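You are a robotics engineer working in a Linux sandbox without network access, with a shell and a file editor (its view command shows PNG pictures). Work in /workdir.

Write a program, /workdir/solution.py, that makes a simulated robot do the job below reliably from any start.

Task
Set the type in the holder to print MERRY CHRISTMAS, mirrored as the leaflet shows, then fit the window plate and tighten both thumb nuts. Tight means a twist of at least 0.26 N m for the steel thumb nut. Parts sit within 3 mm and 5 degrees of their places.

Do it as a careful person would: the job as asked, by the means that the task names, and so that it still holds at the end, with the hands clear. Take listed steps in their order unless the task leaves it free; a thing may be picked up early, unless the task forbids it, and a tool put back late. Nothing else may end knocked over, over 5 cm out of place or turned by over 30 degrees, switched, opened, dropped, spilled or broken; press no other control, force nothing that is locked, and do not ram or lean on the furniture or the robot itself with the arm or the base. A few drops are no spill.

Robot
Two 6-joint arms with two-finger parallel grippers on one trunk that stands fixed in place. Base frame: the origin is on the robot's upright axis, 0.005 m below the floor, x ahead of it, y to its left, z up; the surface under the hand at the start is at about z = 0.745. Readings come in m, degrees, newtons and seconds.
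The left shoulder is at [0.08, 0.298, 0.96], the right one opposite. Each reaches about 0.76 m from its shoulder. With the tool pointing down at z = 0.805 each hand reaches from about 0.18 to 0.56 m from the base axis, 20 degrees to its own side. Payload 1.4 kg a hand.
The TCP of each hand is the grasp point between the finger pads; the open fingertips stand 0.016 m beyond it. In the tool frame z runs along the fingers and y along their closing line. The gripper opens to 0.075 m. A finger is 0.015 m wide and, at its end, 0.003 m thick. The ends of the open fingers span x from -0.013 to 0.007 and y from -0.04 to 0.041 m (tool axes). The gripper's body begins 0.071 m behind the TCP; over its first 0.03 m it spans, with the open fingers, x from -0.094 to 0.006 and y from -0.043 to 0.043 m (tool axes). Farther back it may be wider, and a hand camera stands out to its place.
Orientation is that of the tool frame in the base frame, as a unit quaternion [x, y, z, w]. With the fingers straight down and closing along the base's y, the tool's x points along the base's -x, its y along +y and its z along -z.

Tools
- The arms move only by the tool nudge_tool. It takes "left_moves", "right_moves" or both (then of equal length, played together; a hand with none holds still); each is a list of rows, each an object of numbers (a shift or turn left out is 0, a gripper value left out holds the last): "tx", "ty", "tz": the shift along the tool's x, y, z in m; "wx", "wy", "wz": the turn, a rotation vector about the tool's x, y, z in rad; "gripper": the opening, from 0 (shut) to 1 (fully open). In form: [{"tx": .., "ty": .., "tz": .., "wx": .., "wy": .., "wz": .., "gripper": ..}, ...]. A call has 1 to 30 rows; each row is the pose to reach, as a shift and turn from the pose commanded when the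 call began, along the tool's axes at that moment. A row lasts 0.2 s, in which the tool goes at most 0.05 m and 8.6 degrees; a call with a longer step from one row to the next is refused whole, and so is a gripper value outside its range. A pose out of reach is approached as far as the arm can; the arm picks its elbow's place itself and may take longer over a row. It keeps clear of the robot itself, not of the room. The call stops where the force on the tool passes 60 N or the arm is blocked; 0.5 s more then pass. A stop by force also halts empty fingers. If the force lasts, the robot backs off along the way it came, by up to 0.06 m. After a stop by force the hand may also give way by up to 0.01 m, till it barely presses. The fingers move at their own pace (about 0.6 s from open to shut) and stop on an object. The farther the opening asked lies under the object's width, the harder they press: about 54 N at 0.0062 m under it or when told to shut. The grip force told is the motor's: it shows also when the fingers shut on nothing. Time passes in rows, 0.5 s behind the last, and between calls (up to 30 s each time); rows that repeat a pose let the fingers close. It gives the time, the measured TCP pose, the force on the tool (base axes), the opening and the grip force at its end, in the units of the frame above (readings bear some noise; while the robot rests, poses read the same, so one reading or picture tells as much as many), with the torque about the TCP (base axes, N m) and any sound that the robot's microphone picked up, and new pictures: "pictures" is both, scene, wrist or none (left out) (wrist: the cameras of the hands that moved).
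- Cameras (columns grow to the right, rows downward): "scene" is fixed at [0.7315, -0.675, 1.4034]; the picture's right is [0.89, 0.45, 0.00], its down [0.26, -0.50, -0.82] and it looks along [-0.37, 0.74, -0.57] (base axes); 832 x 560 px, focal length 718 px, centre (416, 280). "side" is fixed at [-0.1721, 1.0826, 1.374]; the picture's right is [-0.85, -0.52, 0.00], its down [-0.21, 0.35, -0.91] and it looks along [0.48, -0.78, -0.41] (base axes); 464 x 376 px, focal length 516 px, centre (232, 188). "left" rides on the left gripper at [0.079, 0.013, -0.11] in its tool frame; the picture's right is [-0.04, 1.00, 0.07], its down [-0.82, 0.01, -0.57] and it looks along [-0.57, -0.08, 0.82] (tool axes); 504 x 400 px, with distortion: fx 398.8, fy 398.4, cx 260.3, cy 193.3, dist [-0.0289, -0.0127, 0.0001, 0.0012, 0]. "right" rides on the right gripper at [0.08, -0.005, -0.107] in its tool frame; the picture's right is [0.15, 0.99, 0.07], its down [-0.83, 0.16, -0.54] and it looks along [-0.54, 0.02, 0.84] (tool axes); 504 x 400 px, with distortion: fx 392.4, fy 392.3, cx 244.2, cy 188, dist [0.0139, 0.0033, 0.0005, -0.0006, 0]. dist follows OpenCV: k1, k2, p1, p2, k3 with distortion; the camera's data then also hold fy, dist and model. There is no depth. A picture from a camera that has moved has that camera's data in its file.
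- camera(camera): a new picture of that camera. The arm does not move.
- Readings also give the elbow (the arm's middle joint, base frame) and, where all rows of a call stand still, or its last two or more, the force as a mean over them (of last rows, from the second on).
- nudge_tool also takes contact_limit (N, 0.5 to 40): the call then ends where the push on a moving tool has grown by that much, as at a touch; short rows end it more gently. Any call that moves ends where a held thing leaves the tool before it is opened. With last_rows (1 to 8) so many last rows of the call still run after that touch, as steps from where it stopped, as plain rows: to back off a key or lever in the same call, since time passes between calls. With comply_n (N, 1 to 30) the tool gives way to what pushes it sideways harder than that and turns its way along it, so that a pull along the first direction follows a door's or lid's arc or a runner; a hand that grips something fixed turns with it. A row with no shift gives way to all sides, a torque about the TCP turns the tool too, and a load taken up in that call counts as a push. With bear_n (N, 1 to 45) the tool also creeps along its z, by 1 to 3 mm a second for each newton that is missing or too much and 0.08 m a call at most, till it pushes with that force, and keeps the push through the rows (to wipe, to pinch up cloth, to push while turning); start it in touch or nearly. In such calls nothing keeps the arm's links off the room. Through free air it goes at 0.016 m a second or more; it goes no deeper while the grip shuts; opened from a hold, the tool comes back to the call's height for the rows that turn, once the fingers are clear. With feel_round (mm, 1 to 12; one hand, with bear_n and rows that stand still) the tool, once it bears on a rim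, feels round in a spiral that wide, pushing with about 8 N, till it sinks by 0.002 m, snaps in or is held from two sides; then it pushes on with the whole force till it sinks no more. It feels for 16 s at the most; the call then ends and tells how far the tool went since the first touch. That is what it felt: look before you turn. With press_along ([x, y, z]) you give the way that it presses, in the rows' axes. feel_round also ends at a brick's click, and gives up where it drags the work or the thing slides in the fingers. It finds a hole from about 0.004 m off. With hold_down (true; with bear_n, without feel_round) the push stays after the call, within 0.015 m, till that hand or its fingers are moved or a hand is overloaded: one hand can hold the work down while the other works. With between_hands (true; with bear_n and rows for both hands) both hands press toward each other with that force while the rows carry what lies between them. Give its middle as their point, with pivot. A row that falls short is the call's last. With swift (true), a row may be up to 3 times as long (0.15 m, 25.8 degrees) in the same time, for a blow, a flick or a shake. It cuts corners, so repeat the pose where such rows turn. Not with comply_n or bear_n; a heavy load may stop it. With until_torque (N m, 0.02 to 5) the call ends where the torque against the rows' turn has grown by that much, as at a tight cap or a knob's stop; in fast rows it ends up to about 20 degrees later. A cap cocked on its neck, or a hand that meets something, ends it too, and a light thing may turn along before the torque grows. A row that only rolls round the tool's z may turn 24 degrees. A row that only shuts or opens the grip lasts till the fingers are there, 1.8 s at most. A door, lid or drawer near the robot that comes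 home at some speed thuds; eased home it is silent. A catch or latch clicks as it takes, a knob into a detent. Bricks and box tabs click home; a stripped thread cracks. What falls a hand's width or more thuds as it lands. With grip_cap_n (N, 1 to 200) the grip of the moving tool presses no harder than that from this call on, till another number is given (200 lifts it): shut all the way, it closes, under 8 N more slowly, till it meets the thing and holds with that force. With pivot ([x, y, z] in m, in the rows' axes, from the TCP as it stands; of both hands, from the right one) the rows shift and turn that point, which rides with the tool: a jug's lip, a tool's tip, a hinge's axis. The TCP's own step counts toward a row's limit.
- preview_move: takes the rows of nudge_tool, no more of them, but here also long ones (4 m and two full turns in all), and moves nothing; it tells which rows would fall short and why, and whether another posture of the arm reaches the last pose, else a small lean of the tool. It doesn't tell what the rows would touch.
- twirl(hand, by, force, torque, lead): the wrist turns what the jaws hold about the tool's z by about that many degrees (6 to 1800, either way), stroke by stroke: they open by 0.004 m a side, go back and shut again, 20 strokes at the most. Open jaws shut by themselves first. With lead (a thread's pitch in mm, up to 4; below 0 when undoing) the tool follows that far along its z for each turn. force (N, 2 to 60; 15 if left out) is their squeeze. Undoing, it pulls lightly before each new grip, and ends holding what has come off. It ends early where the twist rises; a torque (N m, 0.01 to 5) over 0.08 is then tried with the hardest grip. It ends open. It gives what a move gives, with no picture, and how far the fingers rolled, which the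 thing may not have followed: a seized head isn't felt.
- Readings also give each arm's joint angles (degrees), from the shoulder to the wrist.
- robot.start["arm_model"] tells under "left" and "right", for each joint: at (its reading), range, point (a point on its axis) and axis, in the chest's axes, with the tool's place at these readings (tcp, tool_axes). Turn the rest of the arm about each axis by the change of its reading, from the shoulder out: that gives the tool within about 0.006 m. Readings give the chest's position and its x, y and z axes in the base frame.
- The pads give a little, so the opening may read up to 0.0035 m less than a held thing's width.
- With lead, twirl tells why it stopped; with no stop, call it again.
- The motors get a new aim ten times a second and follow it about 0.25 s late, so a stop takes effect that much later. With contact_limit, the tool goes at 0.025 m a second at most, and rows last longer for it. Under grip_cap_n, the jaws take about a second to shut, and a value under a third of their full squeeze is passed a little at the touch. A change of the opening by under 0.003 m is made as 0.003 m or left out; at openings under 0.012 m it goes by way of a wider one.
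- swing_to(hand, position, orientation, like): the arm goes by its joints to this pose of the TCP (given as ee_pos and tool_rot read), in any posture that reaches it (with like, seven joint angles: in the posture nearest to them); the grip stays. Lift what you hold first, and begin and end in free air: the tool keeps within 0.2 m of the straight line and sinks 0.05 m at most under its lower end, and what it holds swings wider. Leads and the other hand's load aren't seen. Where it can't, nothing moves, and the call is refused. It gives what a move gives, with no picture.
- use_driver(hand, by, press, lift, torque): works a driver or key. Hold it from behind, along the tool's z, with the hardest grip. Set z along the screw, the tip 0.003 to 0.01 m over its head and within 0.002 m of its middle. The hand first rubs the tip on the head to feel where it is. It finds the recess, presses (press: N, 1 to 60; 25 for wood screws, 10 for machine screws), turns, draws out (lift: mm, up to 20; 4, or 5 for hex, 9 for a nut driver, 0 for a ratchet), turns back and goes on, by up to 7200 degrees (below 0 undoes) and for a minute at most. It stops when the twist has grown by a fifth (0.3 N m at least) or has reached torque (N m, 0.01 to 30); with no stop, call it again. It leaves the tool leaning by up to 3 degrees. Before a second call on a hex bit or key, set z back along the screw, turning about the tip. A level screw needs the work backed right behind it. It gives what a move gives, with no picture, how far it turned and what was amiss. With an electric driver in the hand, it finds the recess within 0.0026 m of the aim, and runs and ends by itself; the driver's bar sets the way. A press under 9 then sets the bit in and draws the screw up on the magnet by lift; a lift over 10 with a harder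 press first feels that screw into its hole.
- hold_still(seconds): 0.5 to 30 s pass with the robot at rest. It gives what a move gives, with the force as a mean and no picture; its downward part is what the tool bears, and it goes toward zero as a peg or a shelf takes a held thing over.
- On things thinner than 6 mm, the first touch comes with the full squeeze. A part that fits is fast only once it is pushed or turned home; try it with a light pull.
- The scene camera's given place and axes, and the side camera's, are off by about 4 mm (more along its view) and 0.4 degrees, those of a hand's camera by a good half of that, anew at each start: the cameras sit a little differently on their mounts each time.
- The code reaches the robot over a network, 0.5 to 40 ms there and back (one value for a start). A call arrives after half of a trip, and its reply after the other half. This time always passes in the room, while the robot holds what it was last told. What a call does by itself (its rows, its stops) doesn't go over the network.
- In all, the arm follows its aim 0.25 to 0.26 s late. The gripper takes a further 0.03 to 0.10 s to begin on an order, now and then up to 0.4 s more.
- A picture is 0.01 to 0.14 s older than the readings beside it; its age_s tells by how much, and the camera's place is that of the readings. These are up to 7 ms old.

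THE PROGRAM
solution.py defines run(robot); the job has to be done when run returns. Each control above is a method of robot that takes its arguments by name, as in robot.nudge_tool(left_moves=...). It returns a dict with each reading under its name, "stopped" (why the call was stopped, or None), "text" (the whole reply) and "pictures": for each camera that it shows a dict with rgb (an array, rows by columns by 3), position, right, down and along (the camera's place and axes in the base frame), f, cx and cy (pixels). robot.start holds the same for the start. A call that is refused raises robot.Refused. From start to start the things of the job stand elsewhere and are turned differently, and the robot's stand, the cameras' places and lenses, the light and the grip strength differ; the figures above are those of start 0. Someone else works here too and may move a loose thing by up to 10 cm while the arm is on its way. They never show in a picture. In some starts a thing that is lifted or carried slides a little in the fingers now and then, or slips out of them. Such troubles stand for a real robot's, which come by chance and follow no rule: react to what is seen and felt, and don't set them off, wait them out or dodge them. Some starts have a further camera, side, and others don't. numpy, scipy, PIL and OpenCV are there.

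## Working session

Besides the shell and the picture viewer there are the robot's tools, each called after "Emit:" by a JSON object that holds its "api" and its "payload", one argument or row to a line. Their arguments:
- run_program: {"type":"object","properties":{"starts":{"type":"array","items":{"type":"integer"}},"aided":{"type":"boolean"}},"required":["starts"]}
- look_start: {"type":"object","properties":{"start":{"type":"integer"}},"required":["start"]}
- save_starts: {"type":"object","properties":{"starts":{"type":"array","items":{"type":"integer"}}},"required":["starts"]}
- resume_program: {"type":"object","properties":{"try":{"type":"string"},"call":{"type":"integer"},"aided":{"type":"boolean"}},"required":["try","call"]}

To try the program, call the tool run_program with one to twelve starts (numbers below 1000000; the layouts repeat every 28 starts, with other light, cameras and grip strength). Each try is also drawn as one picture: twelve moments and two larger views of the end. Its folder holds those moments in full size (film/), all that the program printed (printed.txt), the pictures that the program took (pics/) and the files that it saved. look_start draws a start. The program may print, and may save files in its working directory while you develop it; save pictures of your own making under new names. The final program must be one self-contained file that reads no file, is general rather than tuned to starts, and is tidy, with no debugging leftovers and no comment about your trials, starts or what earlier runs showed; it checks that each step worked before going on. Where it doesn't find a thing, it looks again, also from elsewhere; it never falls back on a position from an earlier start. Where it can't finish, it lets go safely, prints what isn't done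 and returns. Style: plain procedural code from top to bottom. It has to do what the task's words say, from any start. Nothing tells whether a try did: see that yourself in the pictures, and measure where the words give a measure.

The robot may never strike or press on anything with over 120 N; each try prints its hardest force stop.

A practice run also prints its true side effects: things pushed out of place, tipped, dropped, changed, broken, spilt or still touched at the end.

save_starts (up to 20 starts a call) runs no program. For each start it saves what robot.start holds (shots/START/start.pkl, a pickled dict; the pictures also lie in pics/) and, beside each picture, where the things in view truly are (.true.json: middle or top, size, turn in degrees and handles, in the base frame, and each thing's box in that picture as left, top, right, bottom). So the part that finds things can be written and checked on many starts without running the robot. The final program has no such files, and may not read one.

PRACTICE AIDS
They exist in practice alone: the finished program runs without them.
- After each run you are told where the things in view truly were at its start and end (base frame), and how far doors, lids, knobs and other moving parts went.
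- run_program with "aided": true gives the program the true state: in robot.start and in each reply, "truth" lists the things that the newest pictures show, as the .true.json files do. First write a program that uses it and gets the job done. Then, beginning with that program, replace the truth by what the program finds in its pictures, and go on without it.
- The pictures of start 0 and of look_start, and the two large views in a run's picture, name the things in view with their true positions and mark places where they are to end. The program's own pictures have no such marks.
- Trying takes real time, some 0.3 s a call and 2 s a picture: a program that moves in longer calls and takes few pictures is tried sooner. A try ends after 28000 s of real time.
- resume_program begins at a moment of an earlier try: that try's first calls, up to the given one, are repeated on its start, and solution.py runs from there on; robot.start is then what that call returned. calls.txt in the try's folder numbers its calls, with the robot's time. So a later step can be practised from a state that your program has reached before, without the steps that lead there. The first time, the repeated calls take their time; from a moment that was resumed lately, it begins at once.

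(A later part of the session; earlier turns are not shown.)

```bash
cd /workdir; ls src dev dev/builds; wc -l src/*; cat src/k_arrange.py
```

```text
dev:
G0.pkl
G18.pkl
G2.pkl
G21.pkl
G24.pkl
G7.pkl
O0.pkl
O15.pkl
O2.pkl
O21.pkl
O24.pkl
O5.pkl
P0.pkl
P18.pkl
P2.pkl
P21.pkl
P24.pkl
P7.pkl
b1.py
b2.py
b3.py
b4.py
b5.py
body.pkl
build.py
builds
cov.py
e1.py
e10.py
e11.py
e12.py
e13.py
e14.py
e15.py
e16.py
e17.py
e18.py
e2.py
e3.py
e4.py
e5.py
e6.py
e7.py
e8.py
e9.py
ed.py
f1.py
f2.py
f3.py
f4.py
f5.py
f6.py
f7.py
f8.py
f9.py
far1.pkl
far1.py
far2.py
far3.py
far4.py
far5.py
fr.py
g.sh
g1.py
g10.py
g11.py
g12.py
g13.py
g14.py
g15.py
g16.py
g2.py
g3.py
g4.py
g5.py
g6.py
g7.py
g8.py
g9.py
glyphs.pkl
gridfit.py
h1.py
h2.py
h3.py
h4.py
jt.py
k1.py
k10.py
k11.py
k2.py
k3.py
k4.py
k5.py
k6.py
k7.py
k8.py
k9.py
kin.py
lib.py
logwrap.py
m1.py
mock.py
mont.py
n1.py
names.py
pics.py
pl1.py
pl2.pkl
pl2.py
pl3.py
pl4.py
plot.py
r1.py
r2.py
r3.py
r4.py
s.sh
show.sh
sum.sh
t1.py
t2.py
t3.py
t4.py
t5.py
t6.py
t7.py
t8.py
t9.py
tr.py
u1.py
u2.py
u3.py
u4.py
u5.py
v1.py
v2.py
v3.py
v4.py
w1.py
w2.py
w3.py
w4.py
w5.py

dev/builds:
1799140716.py
1799144036.py
1799149789.py
1799150936.py
1799150950.py
1799165593.py
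1799165732.py
final_a.py

src:
a_head.py
b_geometry.py
c_motion.py
d_vision.py
e_shapes.py
f_calibrate.py
g_recognise.py
h_survey.py
i_plan.py
j_handle.py
k_arrange.py
l_type.py
m_plate.py
n_nuts.py
o_run.py
    59 src/a_head.py
   150 src/b_geometry.py
   256 src/c_motion.py
   217 src/d_vision.py
   145 src/e_shapes.py
   133 src/f_calibrate.py
   316 src/g_recognise.py
   156 src/h_survey.py
   176 src/i_plan.py
   208 src/j_handle.py
   184 src/k_arrange.py
   221 src/l_type.py
   171 src/m_plate.py
   250 src/n_nuts.py
    37 src/o_run.py
  2679 total
# ---------------------------------------------------------------- bringing things within easy reach

def ready_poses(thing):
    """Poses on free spots from which a thing can go straight to its place in the holder, and their costs."""
    if thing["kind"] == "plate":
        return plate_stages(thing)
    if thing["kind"] == "nut":
        return handy_poses(thing, np.eye(4), [(hand, upright_grips(thing)[0]) for hand in HANDS if not nut_of(hand)])
    return handy_poses(thing, np.eye(4), zip(HANDS, setting_grips(thing)[::3]))


def laid_flat(block):
    """The attitude of a block on the side that it leans to."""
    sides = [spin(1, 90 * DEG), spin(1, -90 * DEG), spin(0, 98 * DEG), spin(0, -98 * DEG)]
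    return max(sides, key=lambda side: side[2, :3] @ block["pose"][2, :3])


def plan_ready(thing, ignored=()):
    """A move that makes a thing ready. What lies or leans is stood up by the wrist, or first laid where that can be done."""
    if thing["kind"] == "plate":
        grips = bar_grips(thing) + corner_grips(thing)
        return plan_move(thing, grips, *ready_poses(thing), ignored=[*ignored, *beneath_plate()])
    grips, (goals, costs), level = carrying_grips(thing), ready_poses(thing), thing["pose"][2, 2]
    if thing["kind"] == "nut" or not is_lying(thing):
        attitude = laid_flat(thing) if thing["kind"] == "block" and level < 0.87 else thing["pose"]
        others, dearer = spot_poses(thing, attitude)
        return plan_move(thing, grips, np.vstack([goals, others]), np.r_[costs, dearer + 4], ignored=ignored)
    alignment = np.array([-pose[:3, 2] @ thing["pose"][:3, 2] for pose, _, _ in grips])
    axis, corners = np.abs(thing["pose"][2, :2]).argmin(), thing["shape"]["corners"]
    angles = np.array([0, 1, -1, 2, -2]) * (11, 8)[axis] * DEG
    tilts = [above(tilt, -apply(tilt, corners)[:, 2].min()) for tilt in spin(axis, angles)]
    plan = plan_move(thing, [one for one, along in zip(grips, alignment) if along > 0.4 and one[2] < 2.5],
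                     np.vstack([goals @ tilt for tilt in tilts]), (costs + 3 * np.abs(angles)[:, None]).ravel(),
                     ignored=ignored)
    steep = sorted((one for one, along in zip(grips, alignment) if along > 0.62), key=lambda one: one[2])[:3]
    goals, costs = handy_poses(thing, laid_flat(thing), itertools.product(HANDS, steep))
    return plan or plan_move(thing, grips, goals, costs, ignored=ignored)


def shunt(thing, plan):
    """Move a thing to a free spot and make sure how it lies afterwards."""
    there = take(thing, plan) and put_down(plan["hand"], plan["goal"])
    if not there or thing["kind"] == "block" and not thing["sign"] and not is_lying(thing):
        find_again(thing)
    mark("shunted")


def rake(thing):
    """Lay the shut fingers, turned on their side, over a thing at the end of the reach and draw it nearer."""
    hand = min(HANDS, key=lambda hand: norm(middle_of(thing) - SHOULDER[hand]))
    outward = (middle_of(thing) - SHOULDER[hand]) * [1, 1, 0] / distance_out(thing)
    yaw, top = np.arctan2(outward[1], outward[0]), apply(thing["pose"], thing["shape"]["corners"])[:, 2].max()
    point, back = np.r_[middle_of(thing)[:2], top] + 0.018 * outward, shift(*-0.035 * outward)
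    grips = [(tool_pose(point, yaw + aside * DEG, pitch * DEG) @ spin(2, roll * DEG) @ shift(*-TIP), 0,
              abs(aside) / 20 + pitch / 8)
             for aside in (-20, -10, 0, 10, 20) for pitch in range(41, 68, 2) for roll in (-100, -85, -65, 65, 85, 100)]
    pose = next((pose for _, _, pose, _ in reachable_grips(grips, [hand]) if readings_for(hand, pose)[1] > 8 * DEG
                 and min(hand_room(hand, one, 0, [thing]) for one in (pose, back @ pose)) > 0.002), None)
    if pose is None:
        return False
    own = inv(thing["pose"]) @ pose
    dbg("RAKE", thing["kind"], middle_of(thing) / MM, readings_for(hand, pose)[0] / DEG)
    world["failed"].append(pose)
    work_with(hand)
    travel(hand, above(pose, 0.05), FULL_OPENING)
    if confirm(look(hand), thing):
        grip(hand, 0)
        glide(hand, thing["pose"] @ own, 0.006)
        path = readings_for(hand, np.linspace(tool(hand), back @ tool(hand), 8))[0]
        load = -4 * jacobian(hand, path[0], TIP)[2] / STIFFNESS
        follow(hand, np.vstack([np.linspace(path[0], path[0] + load, 5), path + load]))
        glide(hand, above(tool(hand), 0.05))
    find_again(thing)
    return True


def make_ready(things):
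    """Do one move toward making one of the things ready, if need be by taking away what hems it in."""
    for thing in things:
        plan = plan_ready(thing)
        cost = plan["cost"] if plan else np.inf
        others = [one for one in loose_things() + loose_things(["plate"]) if one is not thing]
        freer = cost > 2 and plan_ready(thing, others)
        if freer and freer["cost"] < cost - 1.5:
            points = hand_places(freer["hand"], thing["pose"] @ freer["grip"], freer["width"] + GAPE)
            for other in others:
                move = box_distances(points, other).min() < 0.006 and plan_ready(other)
                if move and move["cost"] < cost:
                    thing, plan, cost = other, move, move["cost"]
        stuck = not plan or failures_near(middle_of(thing)) % 4 == 3
        if stuck and thing["kind"] != "plate" and distance_out(thing) > 0.6 and rake(thing):
            return True
        if plan:
            shunt(thing, plan)
            return True
    return False


def stud_place(side, height):
    return np.array([side * STUD_X, 0, height]) * world["unit"]


def holder_goal():
    """A pose of the holder, wholly on the mat or wholly before it, at which upright hands reach all of it."""
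    mat, edge = world["mat"], -world["mat size"][1]
    poses = []
    for across, floor in ((edge + 0.042, MAT_TOP), (edge - 0.064, TABLE_TOP)):
        pose = mat @ shift(0, across, floor - MAT_TOP + HOLDER_HEIGHT * world["unit"])
        poses.append(pose @ shift(-pose[1, 3] / pose[1, 0]))
    on_mat, before = poses
    return shift(max(0.4 - on_mat[0, 3], 0)) @ on_mat if on_mat[0, 3] < 0.43 else shift(min(0.39 - before[0, 3], 0)) @ before


def holder_way(goal):
    """Poses of the holder, two centimetres apart, from where it is to the goal."""
    start = world["holder"]["pose"]
    step = offset(goal, start)
    return [displaced(start, step * share) for share in np.linspace(0, 1, 3 + int(norm(step[:3]) / 0.02))]


def slide_holder(goal):
    """Take the holder by its studs, one in each hand, and walk it to the goal just above the mat."""
    holder, plans = world["holder"], []
    for hand in HANDS:
        stud = apply(holder["pose"], stud_place(-SIDE[hand], 11))
        grips = [(grip_pose(stud, spin(2, yaw * DEG)[:3, 1], pitch * DEG), 0.012, pitch * DEG)
                 for yaw in range(-60, 61, 15) for pitch in range(0, 56, 5)]
        plans.append(plan_move(holder, grips, goal[None], hands=[hand]))
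    if not all(plans):
        raise Unfinished("the holder is out of reach")
    work_with(HANDS[0])
    holding = [plan["hand"] for plan in plans if close_on(holder, plan, 20)]
    if len(holding) == 2:
        carrying = {hand: inv(holder["pose"]) @ tool(hand) for hand in HANDS}
        height = max(holder["pose"][2, 3], goal[2, 3]) + 0.012
        for pose in [above(pose, height - pose[2, 3]) for pose in holder_way(goal)] + [goal]:
            if all(arms[hand]["width"] > 0.002 for hand in HANDS):
                for hand in HANDS:
                    glide(hand, pose @ carrying[hand], 0.015)
                relocate(holder, pose)
    for hand in holding:
        let_go(hand)


def see_holder():
    """Look at the whole holder from above and note where it is. Gives the view."""
    holder = world["holder"]
    hand = max(HANDS, key=lambda hand: norm(offset(rest_pose(hand), tool(hand))[:3]))
    for reach in (0.12, 0.2, 0):
        for view in close_views(apply(holder["pose"], holder["shape"]["corners"]), 1, hand):
            score, pose, _ = fit_holder(view, whole_shape(holder), holder["pose"], covers_for(holder))
            if score > 0.45:
                covers = [(thing["shape"]["boxes"], pose @ thing["seat"]) for thing in seated_things()] + covers_for(holder)
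                relocate(holder, fit([view], holder["shape"], pose, np.repeat((0.001, 0.002), 3), (2.5, 1.5), covers)[0])
                return view
        if reach:
            place = holder["pose"][:2, 3]
            views = views_of_area(np.maximum(place - reach, (0.2, -0.5)), place + reach)[:5]
            poses = holder["pose"] @ spin(2, np.arange(-45, 46, 1.5) * DEG)
            shape = whole_shape(holder)
            relocate(holder, search_outline(views, dict(shape, edges=shape["edges"][::4]), poses, reach, 0.002)[0][1])
    raise Unfinished("the holder was lost from sight")


def bring_holder_near():
    """Clear a way for the holder and move it to where the hands can work on it."""
    holder, goal = world["holder"], holder_goal()
    for _ in range(30):
        if np.all(np.abs(offset(goal, holder["pose"])) < (0.025, 0.035, 0.005, 2.5 * DEG, 2.5 * DEG, 10 * DEG)):
            world["reserved"] = []
            return
        world["reserved"] = [dict(holder, pose=pose) for pose in holder_way(goal)[1:]]
        in_way = [thing for thing in loose_things() if min(
            box_distances(apply(thing["pose"], thing["shape"]["corners"]), one).min() for one in world["reserved"]) < 0.014]
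        dbg("IN WAY", [thing["sign"] for thing in in_way], goal[:3, 3])
        if not in_way:
            slide_holder(goal)
            see_holder()
            mark("slid")
        elif not make_ready(in_way):
            break
    raise Unfinished("the holder could not be brought within reach")
```

```bash
cd /workdir; cat src/n_nuts.py src/o_run.py
```

```text
# ---------------------------------------------------------------- the thumb nuts

def upright_grips(nut):
    return [(grip_pose(nut["pose"][:3, 3] + [0, 0, 0.0055], spin(2, yaw * DEG)[:3, 1], 0), 2 * NUT_RADIUS * world["unit"], 0)
            for yaw in range(0, 360, 15)]


def nut_of(hand):
    """The nut on the stud at a hand's side, or None."""
    return next((thing for thing in seated_things() if thing.get("stud") == hand), None)


def on_stud(hand, height):
    """The point so many units above the holder on the axis of the stud at a hand's side."""
    return apply(world["holder"]["pose"], stud_place(-SIDE[hand], height))


def upright(tips, yaw):
    """Tool poses straight down with the fingers' ends round given points."""
    return shift(*np.transpose(tips)) @ spin(2, yaw) @ spin(1, np.pi) @ shift(*-PADS)


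def pads_of(hand):
    return apply(tool(hand), PADS)


def yaw_of(hand):
    return heading(tool(hand) @ spin(1, np.pi))


def stroke_ends(hand):
    """The yaws at which a clockwise stroke of up to 160 degrees round the hand's stud begins and ends."""
    yaws = np.arange(170, -171, -2) * DEG
    q, room = readings_for(hand, upright(on_stud(hand, NUT_HEIGHT), yaws))
    yaws = yaws[(room > 7 * DEG) & (body_room(hand, q) > 0.012)]
    if len(yaws) < 45:
        raise Unfinished("a stud is out of reach")
    middle, half = (yaws[0] + yaws[-1]) / 2, min((yaws[0] - yaws[-1]) / 2, 80 * DEG)
    return middle + half, middle - half


def roll_to(hand, tips, yaw):
    """Turn the upright hand about its own axis while the fingers' ends go to a point."""
    start, first = pads_of(hand), yaw_of(hand)
    shares = ramp(abs(yaw - first) / (7.2 * DEG))
    path = upright(start + np.minimum(4 * shares, 1)[:, None] * (tips - start), first + shares * (yaw - first))
    follow(hand, readings_for(hand, path)[0])


def start_nut(hand):
    """Slip the held nut over the stud and give it a first turn. Tells whether it did.

    The nut first touches the plate, which tells how high it is."""
    holder, nut, arm, unit = world["holder"], arms[hand]["held"], arms[hand], world["unit"]
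    tip, corner = stud_place(-SIDE[hand], STUD_HEIGHT), np.array([-86 * SIDE[hand], 24, PLATE_THICKNESS]) * unit

    def at(place, x, y, up):
        yaw = heading(spin(1, np.pi) @ arm["hold"]) - heading(holder["pose"]) - 25 * DEG * SIDE[hand]
        return shift(*place + np.array([x, y, up]) * MM) @ spin(2, yaw)

    def sees_holder(reach, level):
        return arm["held"] and confirm(see_held(hand) or look(hand), holder, reach, level)

    if not (carry(hand, holder["pose"] @ at(corner, 0, 0, 30)) and sees_holder(0.01, False)):
        return False
    line_up(hand, at(corner, 0, 0, 20), (0.0015, 0.003, 1 * DEG, 3 * DEG), tries=2)
    sinks(hand, at(corner, 0, 0, -7))
    gap = over_holder(hand)[2, 3] - corner[2]
    if gap > 0.009:
        del world["plate"]["seat"]
        return False
    arm["hold"] = above(arm["hold"], gap)
    rise_to(hand, tip[2] + 0.007)
    line_up(hand, at(tip, 0, 0, 6), (0.003, 0.002, 1 * DEG, 3 * DEG), tries=2)
    for x, y in [(0, 0)] + circle(1.5, 6)[::2] + circle(1.5, 6)[1::2] + circle(3, 8):
        if not sees_holder(0.004, True):
            return False
        line_up(hand, at(tip, x, y, 2.5), (0.0006, 0.001, 1 * DEG, 3 * DEG), tries=4)
        sinks(hand, at(tip, x, y, -8))
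        if arm["held"] and over_holder(hand)[2, 3] < tip[2] - 0.003:
            roll_to(hand, pads_of(hand) - [0, 0, 0.004], stroke_ends(hand)[1])
            nut.update(stud=hand, seat=at(tip, 0, 0, -6), twists=[])
            let_go(hand)
            return True
        rise_to(hand, tip[2] + 0.004)
    return False


def place_nuts():
    """Start a nut on each stud."""
    holder = world["holder"]
    for count in range(24):
        hands, nuts = [hand for hand in HANDS if not nut_of(hand)], likeliest("nut")
        if not hands:
            return
        bring_holder_near()
        yaws = spin(2, np.arange(0, 360, 30) * DEG)
        plans = [(plan_move(nut, upright_grips(nut), shift(*on_stud(hand, STUD_HEIGHT)) @ yaws, 0, [hand], [holder]), nut)
                 for hand in hands for nut in nuts if nut["pose"][2, 2] > 0.995]
        plan, nut = min((one for one in plans if one[0]), key=lambda one: one[0]["cost"], default=(None, None))
        if plan and plan["cost"] < 1 + count / 6:
            hand = plan["hand"]
            known = take(nut, plan) and start_nut(hand) or set_aside(hand)
            see_holder()
            if not known:
                find_again(nut)
            if "seat" not in world["plate"]:
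                inspect_plate()
                fit_plate()
            mark("nut")
        elif not make_ready(nuts):
            find_all_again()
    raise Unfinished("the thumb nuts did not go on")


def open_round_nut(hand, gape=GAPE):
    grip(hand, 2 * NUT_RADIUS * world["unit"] + gape)


def hold_down(hand):
    """Press the fingers' ends on the plate, close beside the nut, so that the holder stays put."""
    open_round_nut(hand, 0.003)
    glide(hand, above(tool(hand), on_stud(hand, 0)[2] - pads_of(hand)[2]), 0.004)
    press(hand, 18)


def stand_on_plate(hand):
    """Bring the fingers down round the nut on the hand's stud. Tells whether they got to the plate."""
    yaw = -10 * DEG * SIDE[hand]
    travel(hand, upright(on_stud(hand, 45), yaw), FULL_OPENING)
    if not confirm(look(hand), world["holder"], 0.014):
        return False
    glide(hand, upright(on_stud(hand, 11), yaw), width=2 * NUT_RADIUS * world["unit"] + GAPE)
    steer(hand, upright(on_stud(hand, 9), yaw), (0.001, 0.002, 1.5 * DEG, 4 * DEG), PADS, tries=3)
    hold_down(hand)
    dbg("  standing", hand, (pads_of(hand) - on_stud(hand, PLATE_THICKNESS)) / MM)
    return pads_of(hand)[2] < on_stud(hand, PLATE_THICKNESS + 6)[2]


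def centre_on(hand, axis):
    """A guessed point of the gripped nut's axis, moved to half way between the pads."""
    closing = tool(hand)[:3, 1] * [1, 1, 0]
    return axis + closing * ((pads_of(hand) - axis) @ closing)


def grasp_nut(hand, axis, yaw):
    """Open the fingers, turn them to a yaw round a point of the nut's axis, and grip. Tells whether they hold the nut."""
    open_round_nut(hand)
    roll_to(hand, axis, yaw)
    steer(hand, upright(axis, yaw), (0.0015, 0.0013, 2 * DEG, 4 * DEG), PADS, tries=2, touching=True)
    return abs(grip(hand, 0) - 2 * NUT_RADIUS * world["unit"] + 0.001) < 0.003


def run_down(hand, axis):
    """Turn the gripped nut through a stroke, in parts, till it resists. Gives the axis as felt, and whether it did."""
    arm, height = arms[hand], pads_of(hand)[2] - 0.001
    for yaw in np.linspace(yaw_of(hand), stroke_ends(hand)[1], 5)[1:]:
        roll_to(hand, np.r_[axis[:2], height], yaw)
        dbg("  part", (arm["q"][5] - arm["aim"][5]) / DEG, arm["width"] / MM, (pads_of(hand) - axis) / MM, axis / MM, pads_of(OTHER[hand]) / MM)
        if arm["unsure"] or arm["q"][5] - arm["aim"][5] > -0.2 * DEG:
            return axis, True
        axis = centre_on(hand, axis)
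    return axis, False


def twist_home(hand):
    """Twist the gripped nut on, step by step, for as long as it resists. Gives the twist that it bore.

    The readings rise and fall as the knurls slip past the pads."""
    twists = [press(hand, 4, 0.65)]
    for _ in range(10):
        twists.append(press(hand, 4, 0.65))
        borne = sorted(twists[-5:])[-2]
        dbg("  twist", np.array(twists[-2:]), yaw_of(hand) / DEG, arms[hand]["width"] / MM, pads_of(hand) / MM, pads_of(OTHER[hand]) / MM)
        if max(twists[-2:]) < ROLL_FRICTION + 0.06 or borne > FIRM:
            break
    press(hand, 0)
    return borne


def is_tight(nut):
    """Whether the nut bore a firm twist in the last grip or, where the pads slip, enough of a twist in the last three."""
    twists = [0, 0, 0] + nut["twists"]
    return twists[-1] > FIRM or min(twists[-3:]) > TIGHT + ROLL_FRICTION


def screw_down(hand):
    """Tighten the nut that the hand stands over as far as it goes. Tells whether the hand then stands on the plate again."""
    nut, first = nut_of(hand), stroke_ends(hand)[0]
    press(hand, 1)
    axis, resists, hard_grips = pads_of(hand) + [0, 0, 0.004], is_tight(nut), 0
    for _ in range(28):
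        if arms[OTHER[hand]]["unsure"]:
            press(OTHER[hand], 18)
        for yaw in (first - 80 * DEG, first - 10 * DEG) if resists else [first]:
            if not grasp_nut(hand, axis, yaw):
                return False
            axis = centre_on(hand, axis)
        if resists:
            nut["twists"].append(twist_home(hand))
            resists = nut["twists"][-1] > ROLL_FRICTION + TIGHT / 2
            hard_grips += resists
            if is_tight(nut) or hard_grips > 5:
                open_round_nut(hand)
                roll_to(hand, axis, -10 * DEG * SIDE[hand])
                hold_down(hand)
                return True
        if not resists:
            axis, resists = run_down(hand, axis)
    return False


def nut_is_on(hand):
    """Look whether there is a nut on the hand's stud."""
    holder, shape = world["holder"], nut_of(hand)["shape"]
    shifts = (square_shifts(0.001, 0.0005)[:, None] + np.arange(-0.002, 0.015, 0.0005)[:, None] * UP).reshape(-1, 3)
    work_with(hand)
    for yaw in (0, -40 * DEG * SIDE[hand]):
        travel(hand, upright(on_stud(hand, 50), yaw), FULL_OPENING)
        view = look(hand)
        confirm(view, holder)
        scores = merits([view], shape, shift(*on_stud(hand, PLATE_THICKNESS)), shifts)
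        dbg("  NUT", hand, scores.max(), shifts[scores.argmax()] / MM)
        if scores.max() > 0.33:
            return True
    return False


def tighten_nuts():
    """Each hand tightens its nut while the other holds the holder down; then both nuts are tried once more."""
    for _ in range(5):
        place_nuts()
        work_with(HANDS[0])
        done = all(stand_on_plate(hand) for hand in HANDS) and all(screw_down(hand) for hand in 2 * HANDS)
        mark("screwed")
        for hand in HANDS:
            if pads_of(hand)[2] < on_stud(hand, 30)[2]:
                press(hand, 0)
                open_round_nut(hand)
                glide(hand, above(tool(hand), 0.045), 0.012)
        see_holder()
        if done and all(is_tight(nut_of(hand)) for hand in HANDS):
            print("Twist read at the nuts:", " and ".join(f"{nut_of(hand)['twists'][-1]:.2f} N m" for hand in HANDS))
            return
        for hand in HANDS:
            if not nut_is_on(hand):
                find_again(nut_of(hand))
    raise Unfinished("a thumb nut is not tight")


# ---------------------------------------------------------------- the job

def find_parts():
    for _ in range(3):
        world["sightings"] = []
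        if all(calibrate(hand) for hand in HANDS):
            survey()
            dbg("FOUND", "".join(t["sign"] or "?" for t in things_of("block")), len(things_of("nut")), world["plate"]["merit"])
            return
    raise Unfinished("the arms could not be calibrated")


def clear_hands():
    """Put down whatever is held, open the fingers and take both hands away from the work."""
    for hand in HANDS:
        if arms[hand]["held"]:
            set_aside(hand)
        elif lowest(hand, tool(hand)) < TRAVEL_HEIGHT - 0.02:
            let_go(hand, 0.006)
    for hand in HANDS:
        travel(hand, rest_pose(hand))


def run(robot):
    steps = [("finding the parts", find_parts), ("setting the type", set_type), ("fitting the plate", fit_plate),
             ("tightening the thumb nuts", tighten_nuts)]
    wake(robot)
    try:
        while steps:
            steps[0][1]()
            mark(steps[0][0])
            print("Done:", steps.pop(0)[0])
    except (Unfinished, robot.Refused) as trouble:
        print(f"Not done: {', '.join(name for name, _ in steps)} ({trouble})")
    clear_hands()
```

```bash
cd /workdir; cat src/a_head.py src/e_shapes.py src/h_survey.py
```

```text
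"""Set the type MERRY CHRISTMAS in its holder, fit the window plate and tighten both thumb nuts."""
import contextlib
import functools
import itertools

import cv2
import numpy as np
from numpy.lib.stride_tricks import sliding_window_view
from numpy.linalg import inv, norm
from scipy.optimize import least_squares
from scipy.spatial.transform import Rotation

MM, DEG = 0.001, np.pi / 180

# The far and the near row, each from the robot's right to its left, as the leaflet shows them. * is a snowflake.
ROWS = ("*MERRY*", "CHRISTMAS")
EITHER_WAY = "I*"
# The twist of a tight nut, the most that the wrist's friction adds to its reading, and the reading to aim for, in N m.
TIGHT, ROLL_FRICTION, FIRM = 0.26, 0.17, 0.58

# The robot. Both arms are reckoned with the same joint signs, from an upright upper arm and a level forearm.
HANDS = ("left", "right")
OTHER = {"left": "right", "right": "left"}
SIDE = {"left": 1, "right": -1}
SHOULDER = {hand: np.array([0.06, 0.3 * SIDE[hand], 0.96]) for hand in HANDS}
JOINT_AXES = (2, 1, 1, 1, 0, 2)
LINKS = np.array([[0.02, 0, 0], [0, 0, 0.264], [0.245, 0, 0.06], [0, 0, -0.074], [0, 0, 0], [-0.044, 0, -0.1663]])
JOINT_RANGE = np.array([[-140, -86, -71, -176, -86, -116], [140, 116, 83, -4, 86, 116]]) * DEG
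JOINT_ZEROS = np.array([0, 0, 90, 90, 90, 0])
JOINT_SIGNS = {hand: np.array([-side, 1, 1, 1, side, side]) for hand, side in SIDE.items()}
STRAIGHT_ELBOW = -76.2 * DEG
LINK_MASS = (0, 1.3, 1.0, 0.45, 0.4, 0.6)
LINK_CENTRE = np.array([[0, 0, 0], [0, 0, 0.13], [0.12, 0, 0.03], [0.04, 0, -0.074], [0, 0, -0.035], [0, 0, -0.076]])
SAG = np.array([0, 0.06, -0.03, 0.55, 0.75, 0]) * DEG
PLAY = np.array([0.14, 0, 0, 0, 0, 0]) * DEG
LAG = np.array([0.1, 0.1, 0.07, 0.26, 0.27, 0.26])
FRICTION = np.array([0.6, 0.55, 0.55, 0.87, 0.93, 0.9]) * DEG
LOAD_FRICTION = np.array([0, 0.12, 0.1, 0, 0, 0]) * DEG
DROOP = np.array([0, -0.029, -0.025, 0, 0, 0]) * DEG
STIFFNESS = np.array([70, 60, 70, 5, 5, 5])
ERROR_SPREAD = np.r_[0.003, 0.003, 0.012, np.array([0.2, 0.3, 0.6, 0.3, 0.4, 0.6, 4, 3, 4]) * DEG, [0.25] * 6]
MOUNT_SPREAD = np.repeat((0.002, 0.25 * DEG), 3)
FULL_OPENING, GAPE = 0.075, 0.014
TIP, PADS = np.array([0, 0, 0.016]), np.array([-0.002, 0, 0.016])
WEIGHTS = {"block": 0.06, "nut": 0.4, "plate": 1.3}

# The work is reckoned in a frame in which the mat's top has this height; each arm is calibrated to that frame.
MAT_TOP = 0.748
TABLE_TOP = MAT_TOP - 0.008
TRAVEL_HEIGHT = MAT_TOP + 0.09

arms = {}
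world = {}


class Unfinished(Exception):
    """A step of the job could not be done."""


# ---------------------------------------------------------------- the parts' shapes, in 260ths of the holder's length

UP = np.array([0, 0, 1])
HOLDER_HEIGHT, POCKET_DEPTH, STUD_X, STUD_HEIGHT = 19.5, 6.5, 115, 16.3
POCKET_ENDS, POCKET_Y, BLOCK_WIDTH = (61.8, 79.3), (21, -21), 17
PLATE_THICKNESS, NUT_RADIUS, NUT_HEIGHT, COLLAR_HEIGHT, FACE_HEIGHT = 4, 13, 12.5, 2.5, 28.5

# The mirrored type faces: stroke width, half width and half height of the face, and strokes as x, y, x, y, ...
FACES = {
    "A": (2.1, 9, 6.1, [(-5.1, -7, 0, 7, 5.1, -7), (-3, -2, 3, -2)]),
    "C": (2.2, 9, 9, [(-4.6, 3.4, -2.3, 5.2, 1, 5.4, 3.4, 4.2, 4.6, 1.4, 4.6, -1.4, 3.4, -4.2, 1, -5.4, -2.3, -5.2,
                       -4.6, -3.4)]),
    "E": (2.6, 5.4, 6.7, [(-6, 5.8, 6, 5.8), (-6, -5.8, 6, -5.8), (4, -6, 4, 6), (-3.7, 0, 4, 0)]),
    "H": (2.5, 9, 6.2, [(-4, -7, -4, 7), (4, -7, 4, 7), (-4, 0.2, 4, 0.2)]),
    "I": (2.9, 9, 7.1, [(0, -7, 0, 7)]),
    "M": (1.5, 9, 7, [(-3.7, -7, -3.7, 7), (3.7, -7, 3.7, 7), (-3.4, 7, 0, -6.3, 3.4, 7)]),
    "R": (2.3, 9, 6.2, [(4.1, -7, 4.1, 7), (4, 5.4, -1.8, 5.5, -4.3, 3.7, -4.3, 1.3, -2, -0.6, 4, -0.4),
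                        (-1.3, -0.8, -5.2, -7)]),
    "S": (2.4, 9, 9, [(-4, 4.5, -1.3, 6, 2, 5.8, 4.1, 4, 3.6, 1.4, -4, -0.9, -4.7, -4, -2.1, -5.8, 2.3, -5.7, 4.5, -3.9)]),
    "T": (2.8, 5.8, 7, [(-6, 6.1, 6, 6.1), (0, -7, 0, 6)]),
    "Y": (2.5, 9, 6.8, [(-4.9, 7, 0, -1, 4.9, 7), (0, -1, 0, -7)]),
    "*": (1.2, 9, 9, [(0, 0, 0, 6.9), (-2, 6.05, 0, 4.15, 2, 6.05)]),
}


def holder_shape(unit):
    """Origin in the middle of the top face, y toward the short pocket."""
    edges = [edge_loop(rectangle(130, 42), 0, 4), edge_loop(rectangle(130, 42), -HOLDER_HEIGHT, 8)]
    for half_length, y in zip(POCKET_ENDS, POCKET_Y):
        edges += [edge_loop(rectangle(half_length, 13.2, y)[::-1], 0, 4, UP),
                  edge_loop(rectangle(half_length, 13.2, y), -POCKET_DEPTH, 6, UP)]
    boxes = [box(130, 42, -HOLDER_HEIGHT, -POCKET_DEPTH), box(130, 7.8, -HOLDER_HEIGHT, 0)]
    for side in (1, -1):
        boxes += [box(130, 3.9, -HOLDER_HEIGHT, 0, 0, side * 38.1), box(25.35, 42, -HOLDER_HEIGHT, 0, side * 104.65),
                  box(34.1, 21, -HOLDER_HEIGHT, 0, side * 95.9, 21), box(3, 3, -1, STUD_HEIGHT, side * STUD_X)]
    return shape_of(edges, boxes, unit)


def plate_shape(unit):
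    """Origin in the middle of the lower face, y toward the short window."""
    side = [(97.5, -40), (97.5, -17), (134, -17), (134, 17), (97.5, 17), (97.5, 40)]
    edges = [edge_loop(circle(3.5, 10, x), PLATE_THICKNESS, 3) for x in (STUD_X, -STUD_X)]
    for z, step in ((PLATE_THICKNESS, 4), (0, 8)):
        edges += [edge_loop(corners, z, step) for corners in
                  (side + [(-x, -y) for x, y in side], rectangle(81.5, 10.7, -21), rectangle(64, 10.7, 21))]
    parts = [(81.5, 10.3, 0, 0)]
    for s in (1, -1):
        parts += [(97.5, 4.15, 0, s * 35.85), (8, 40, s * 89.5, 0), (16.75, 20, s * 80.75, 20), (26.25, 17, s * 107.75, 0)]
    return shape_of(edges, [box(a, b, 0, PLATE_THICKNESS, x, y) for a, b, x, y in parts], unit)


def nut_shape(unit):
    """Origin in the middle of the lower face of its collar."""
    edges = [edge_loop(circle(NUT_RADIUS, 40), NUT_HEIGHT, 9), edge_loop(circle(3, 14)[::-1], NUT_HEIGHT, 9, UP)]
    return shape_of(edges, [box(NUT_RADIUS * np.cos(a), NUT_RADIUS * np.sin(a), 0, NUT_HEIGHT)
                            for a in np.array([22, 45, 68]) * DEG], unit)


@functools.cache
def ink(sign):
    """A type face as seen from above: 20 x 20 units, ten pixels to the unit, rows along its y."""
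    width, half_width, half_height, strokes = FACES[sign]
    image = np.zeros((201, 201), np.uint8)
    for stroke, angle in itertools.product(strokes, np.arange(6 if sign == "*" else 1) * 60 * DEG):
        corners = np.reshape(stroke, (-1, 2)) @ spin(2, angle)[:2, :2]
        cv2.polylines(image, [np.int32(corners * 10 + 100.5)], False, 1, round(width * 10 - 0.5))
    away = np.abs(np.arange(-100, 101)) / 10
    return image * (away <= half_width) * (away[:, None] <= half_height)


@functools.cache
def block_shape(unit, sign=None):
    """Origin in the middle of the foot's sole, y toward the letter's head."""
    edges = [edge_loop(rectangle(8.5, 12.5), z, 2.5) for z in (0, 5.7)] + [edge_loop(rectangle(8.25, 9.3), 27.8, 1.5)]
    for y in (1, -1):
        edges.append(edge_line((-8.5, 9.4 * y, 5.7), (8.5, 9.4 * y, 5.7), 2.5))
        for x in (8.5, -8.5):
            edges += [edge_line((x, 9.4 * y, 6.5), (x, 9.4 * y, 26.5), 2), edge_line((x, 12.5 * y, 0), (x, 12.5 * y, 5.7), 2)]
    for outline in cv2.findContours(ink(sign), cv2.RETR_LIST, cv2.CHAIN_APPROX_NONE)[0] if sign else ():
        edges.append(edge_loop((outline[::15, 0] / 10 - 10).tolist(), FACE_HEIGHT, 9, UP))
    return shape_of(edges, [box(8.5, 12.5, 0, 5.7), box(8.5, 9.4, 0, 27.8)], unit)


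def battens_shape(unit):
    """The two battens under the plate, in its frame."""
    return shape_of([np.zeros((0, 9))], [box(9, 50, -10, 0, x) for x in (86, -86)], unit)


def thing_of(kind, pose, sign=None):
    unit = world["unit"]
    shape = block_shape(unit, sign) if kind == "block" else \
        {"holder": holder_shape, "plate": plate_shape, "battens": battens_shape, "nut": nut_shape}[kind](unit)
    return {"kind": kind, "sign": sign, "shape": shape, "pose": pose}


def middle_of(thing):
    return apply(thing["pose"], thing["shape"]["middle"])


def top_edges(thing):
    edges = thing["shape"]["edges"]
    return edges[edges[:, 2] > edges[:, 2].max() - 0.0012]


def nut_outline(view, nut):
    """A nut's shape for a view: where its top hardly shows, its sides and its lower rim count as well."""
    eye, shape = apply(inv(nut["pose"]), view["pose"][:3, 3]), nut["shape"]
    x, y = NUT_RADIUS * eye[:2] / norm(eye[:2])
    sides = [edge_line((s * y, -s * x, COLLAR_HEIGHT), (s * y, -s * x, NUT_HEIGHT), 0.5) for s in (1, -1)]
    more = shape_of(sides + [edge_loop(circle(NUT_RADIUS, 40), COLLAR_HEIGHT, 9)], shape["boxes"], world["unit"])
    return shape if eye[2] > 0.27 * norm(eye) else dict(shape, edges=np.vstack([shape["edges"], more["edges"]]))


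def whole_shape(thing):
    """A thing's edges and boxes; the holder's go together with those of what sits in it."""
    edges, boxes = [thing["shape"]["edges"]], [thing["shape"]["boxes"]]
    for other in seated_things() if thing["kind"] == "holder" else ():
        seat = other["seat"]
        edges.append((top_edges(other).reshape(-1, 3) @ seat[:3, :3].T).reshape(-1, 9) + np.r_[seat[:3, 3], np.zeros(6)])
        boxes.append(np.sort(apply(seat, other["shape"]["boxes"]), axis=1))
    return dict(thing["shape"], edges=np.vstack(edges), boxes=np.vstack(boxes))


def covers_for(thing):
    """The other things that may hide a part of this one."""
    others = [other for other in world["things"] if other is not thing and not ("seat" in other and thing["kind"] == "holder")]
    return [(other["shape"]["boxes"], other["pose"]) for other in others
            if norm(middle_of(other) - middle_of(thing)) < thing["shape"]["radius"] + other["shape"]["radius"] + 0.07]


def off_mat(points):
    """How far points lie outside the mat's outline (below 0: inside)."""
    return (np.abs(apply(inv(world["mat"]), points))[..., :2] - world["mat size"]).max(-1)


def floor_at(points):
    return np.where(off_mat(points) < 0, MAT_TOP, TABLE_TOP)


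def resting(shape, axes, place, floor):
    """The pose with these axes whose middle is over the place and whose lowest corner is on the floor."""
    x, y, _ = place - axes[:3, :3] @ shape["middle"]
    return pose_of((x, y, floor - (shape["corners"] @ axes[2, :3]).min()), axes[:3, :3])


# ---------------------------------------------------------------- surveying the table

def covering_poses(targets, distance, times):
    """Tool poses of each hand from which every target point is seen so many times."""
    options = []
    for hand in HANDS:
        arm = arms[hand]
        free = cv2.erode(past_fingers(hand, FULL_OPENING), np.ones((33, 33)))
        own = targets[targets[:, 1] * SIDE[hand] > -0.05]
        for aim in own[::1 + len(own) // 60]:
            for pose in viewpoints(hand, aim, [distance], np.arange(0, 31, 10) * DEG, np.arange(-90, 91, 45) * DEG)[0]:
                camera = pose @ arm["camera"]
                lines = camera[:3, 3] - targets
                shown = visible(dict(arm["optics"], pose=camera, free=free), targets) \
                    & (norm(lines, axis=1) < np.minimum(1.3 * distance, 1.6 * lines[:, 2]))
                if pose[0, 3] < world["back"] - 0.13:
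                    options.append((hand, pose, camera[:3, 3], shown))
    chosen, need = {hand: [] for hand in HANDS}, np.full(len(targets), times)
    while options:
        hand, pose, eye, shown = max(options, key=lambda option: (need[option[3]] ** 2).sum())
        if (need[shown] ** 2).sum() < 1 + len(targets) / 100:
            break
        chosen[hand].append(pose)
        need = np.maximum(need - shown, 0)
        options = [option for option in options if norm(option[2] - eye) > 0.05]
    return chosen


def tour(hand, poses):
    """Take a picture from each of the poses, the nearest first."""
    poses = list(poses)
    while poses:
        work_with(hand)
        poses.sort(key=lambda pose: -norm(offset(pose, tool(hand)) * np.repeat((3, 1), 3)))
        travel(hand, poses.pop(), FULL_OPENING)
        yield look(hand)


def close_views(points, count, hand=None):
    """Pictures of a place, or of several points, from near by: the first from above, the others from other sides."""
    points = np.atleast_2d(points)
    place = points.mean(0)
    hand = hand or ("left" if place[1] > 0 else "right")
    poses, _ = viewpoints(hand, place, (0.2, 0.24, 0.28), np.arange(-10, 41, 10) * DEG, np.arange(-150, 151, 15) * DEG)
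    poses = poses[leaflet_room(hand_places(hand, poses, FULL_OPENING)).min(1) > 0.02]
    if not len(poses):
        return []
    cameras, free = poses @ arms[hand]["camera"], cv2.erode(past_fingers(hand, FULL_OPENING), np.ones((21, 21)))
    shown = np.array([visible(dict(arms[hand]["optics"], pose=camera, free=free), points).mean() for camera in cameras])
    lines = cameras[:, :3, 3] - place
    distance = norm(lines, axis=1)
    lines /= distance[:, None]
    quality = lines[:, 2] - 2 * distance + 2 * shown
    chosen = [quality.argmax()]
    while len(chosen) < count:
        apart = norm(lines[:, None] - lines[chosen], axis=2).min(1)
        chosen.append((quality + apart.clip(0, 0.6) + 3 * apart.clip(0, 0.2)).argmax())
    return list(tour(hand, poses[chosen]))


def things_of(kind):
    return [thing for thing in world["things"] if thing["kind"] == kind]


def seated_things():
    return [thing for thing in world["things"] if "seat" in thing]


def loose_things(kinds=("block", "nut")):
    return [thing for thing in world["things"] if thing["kind"] in kinds and "seat" not in thing]


def likeliest(kind):
    return sorted(loose_things([kind]), key=lambda thing: -thing["merit"])


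def forget(thing):
    world["things"] = [other for other in world["things"] if other is not thing]


def all_found(least=0.52):
    sure = [thing["kind"] for thing in world["things"] if "seat" in thing or thing.get("merit", 0) > least]
    return sure.count("block") >= len("".join(ROWS)) and sure.count("nut") >= 2


def look_closely(place):
    """Add the unknown block or nut at a place to the known things. Tells whether there is one."""
    views = close_views(place + CORNERS * 0.016, 3)
    thing = views and identify(views, place, 0.028)
    dbg("  inspected", place / MM, thing and (thing["kind"], thing["sign"], thing["merit"], middle_of(thing) / MM, np.arccos(thing["pose"][2, 2].clip(-1, 1)) / DEG))
    world["things"] += [thing] if thing else []
    return bool(thing)


def search(views, low, high):
    """Add the things between two corners to the known ones, looking closer where the views leave doubt."""
    for _ in range(2 if open_slots() else 0):
        for place in unexplained_places(views, low, high):
            block, sure = standing_block(best_views(views, place, 3), place, 0.016)
            world["things"] += [block] if sure else []
    places, tried = unexplained_places(views, low, high), []
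    while len(tried) < 14 and not all_found():
        places = [place for place in places if all(norm(place - other) > 0.016 for other in tried)]
        if not places:
            break
        tried.append(places[0])
        if look_closely(places[0]):
            places = unexplained_places(views, low, high)


def views_of_area(low, high):
    """Pictures of the table between two corners; after each miss they are taken from other, nearer places."""
    targets = level_grid(low, high, MAT_TOP + 0.01, 0.04).reshape(-1, 3)
    poses = covering_poses(targets, 0.31 - 0.015 * world["searches"], 2)
    return [view for hand in HANDS[::-1] for view in tour(hand, poses[hand])]


def find_again(thing):
    """Look for a block, a nut or the plate that is not as expected: first where it should be, then round about."""
    place = middle_of(thing) * [1, 1, 0] + [0, 0, MAT_TOP + 0.012]
    reach = 0.12 + thing["shape"]["radius"]
    low, high = np.maximum(place[:2] - reach, (0.18, -0.6)), np.minimum(place[:2] + reach, (0.85, 0.6))
    if thing["kind"] == "plate":
        thing.update(find_plate(views_of_area(low, high)))
        return
    forget(thing)
    dbg("  again")
    if not look_closely(place):
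        search(views_of_area(low, high), low, high)


def find_all_again():
    """Forget where the loose blocks and nuts are, and look over the whole table for them."""
    dbg("FIND ALL AGAIN")
    world["searches"] += 1
    if world["searches"] > 4:
        raise Unfinished("not every part could be found and reached")
    for thing in loose_things():
        forget(thing)
    search(views_of_area((0.18, -0.56), (world["back"] + 0.03, 0.561)), (0.16, -0.6), (0.85, 0.6))


def survey():
    """Look over the whole table and note where everything lies."""
    world["back"] = world["holder"]["pose"][0, 3] + 0.19
    world["holder"] = thing_of("holder", world["holder"]["pose"])
    views = views_of_area((0.18, -0.52), (world["back"] + 0.03, 0.521))
    find_mat(views)
    find_leaflet(views)
    world["plate"] = find_plate(views)
    world["things"] = [world["holder"], world["plate"], thing_of("battens", world["plate"]["pose"])]
    search(views, (0.16, -0.56), (0.85, 0.56))
    if not all_found(0):
        find_all_again()
```

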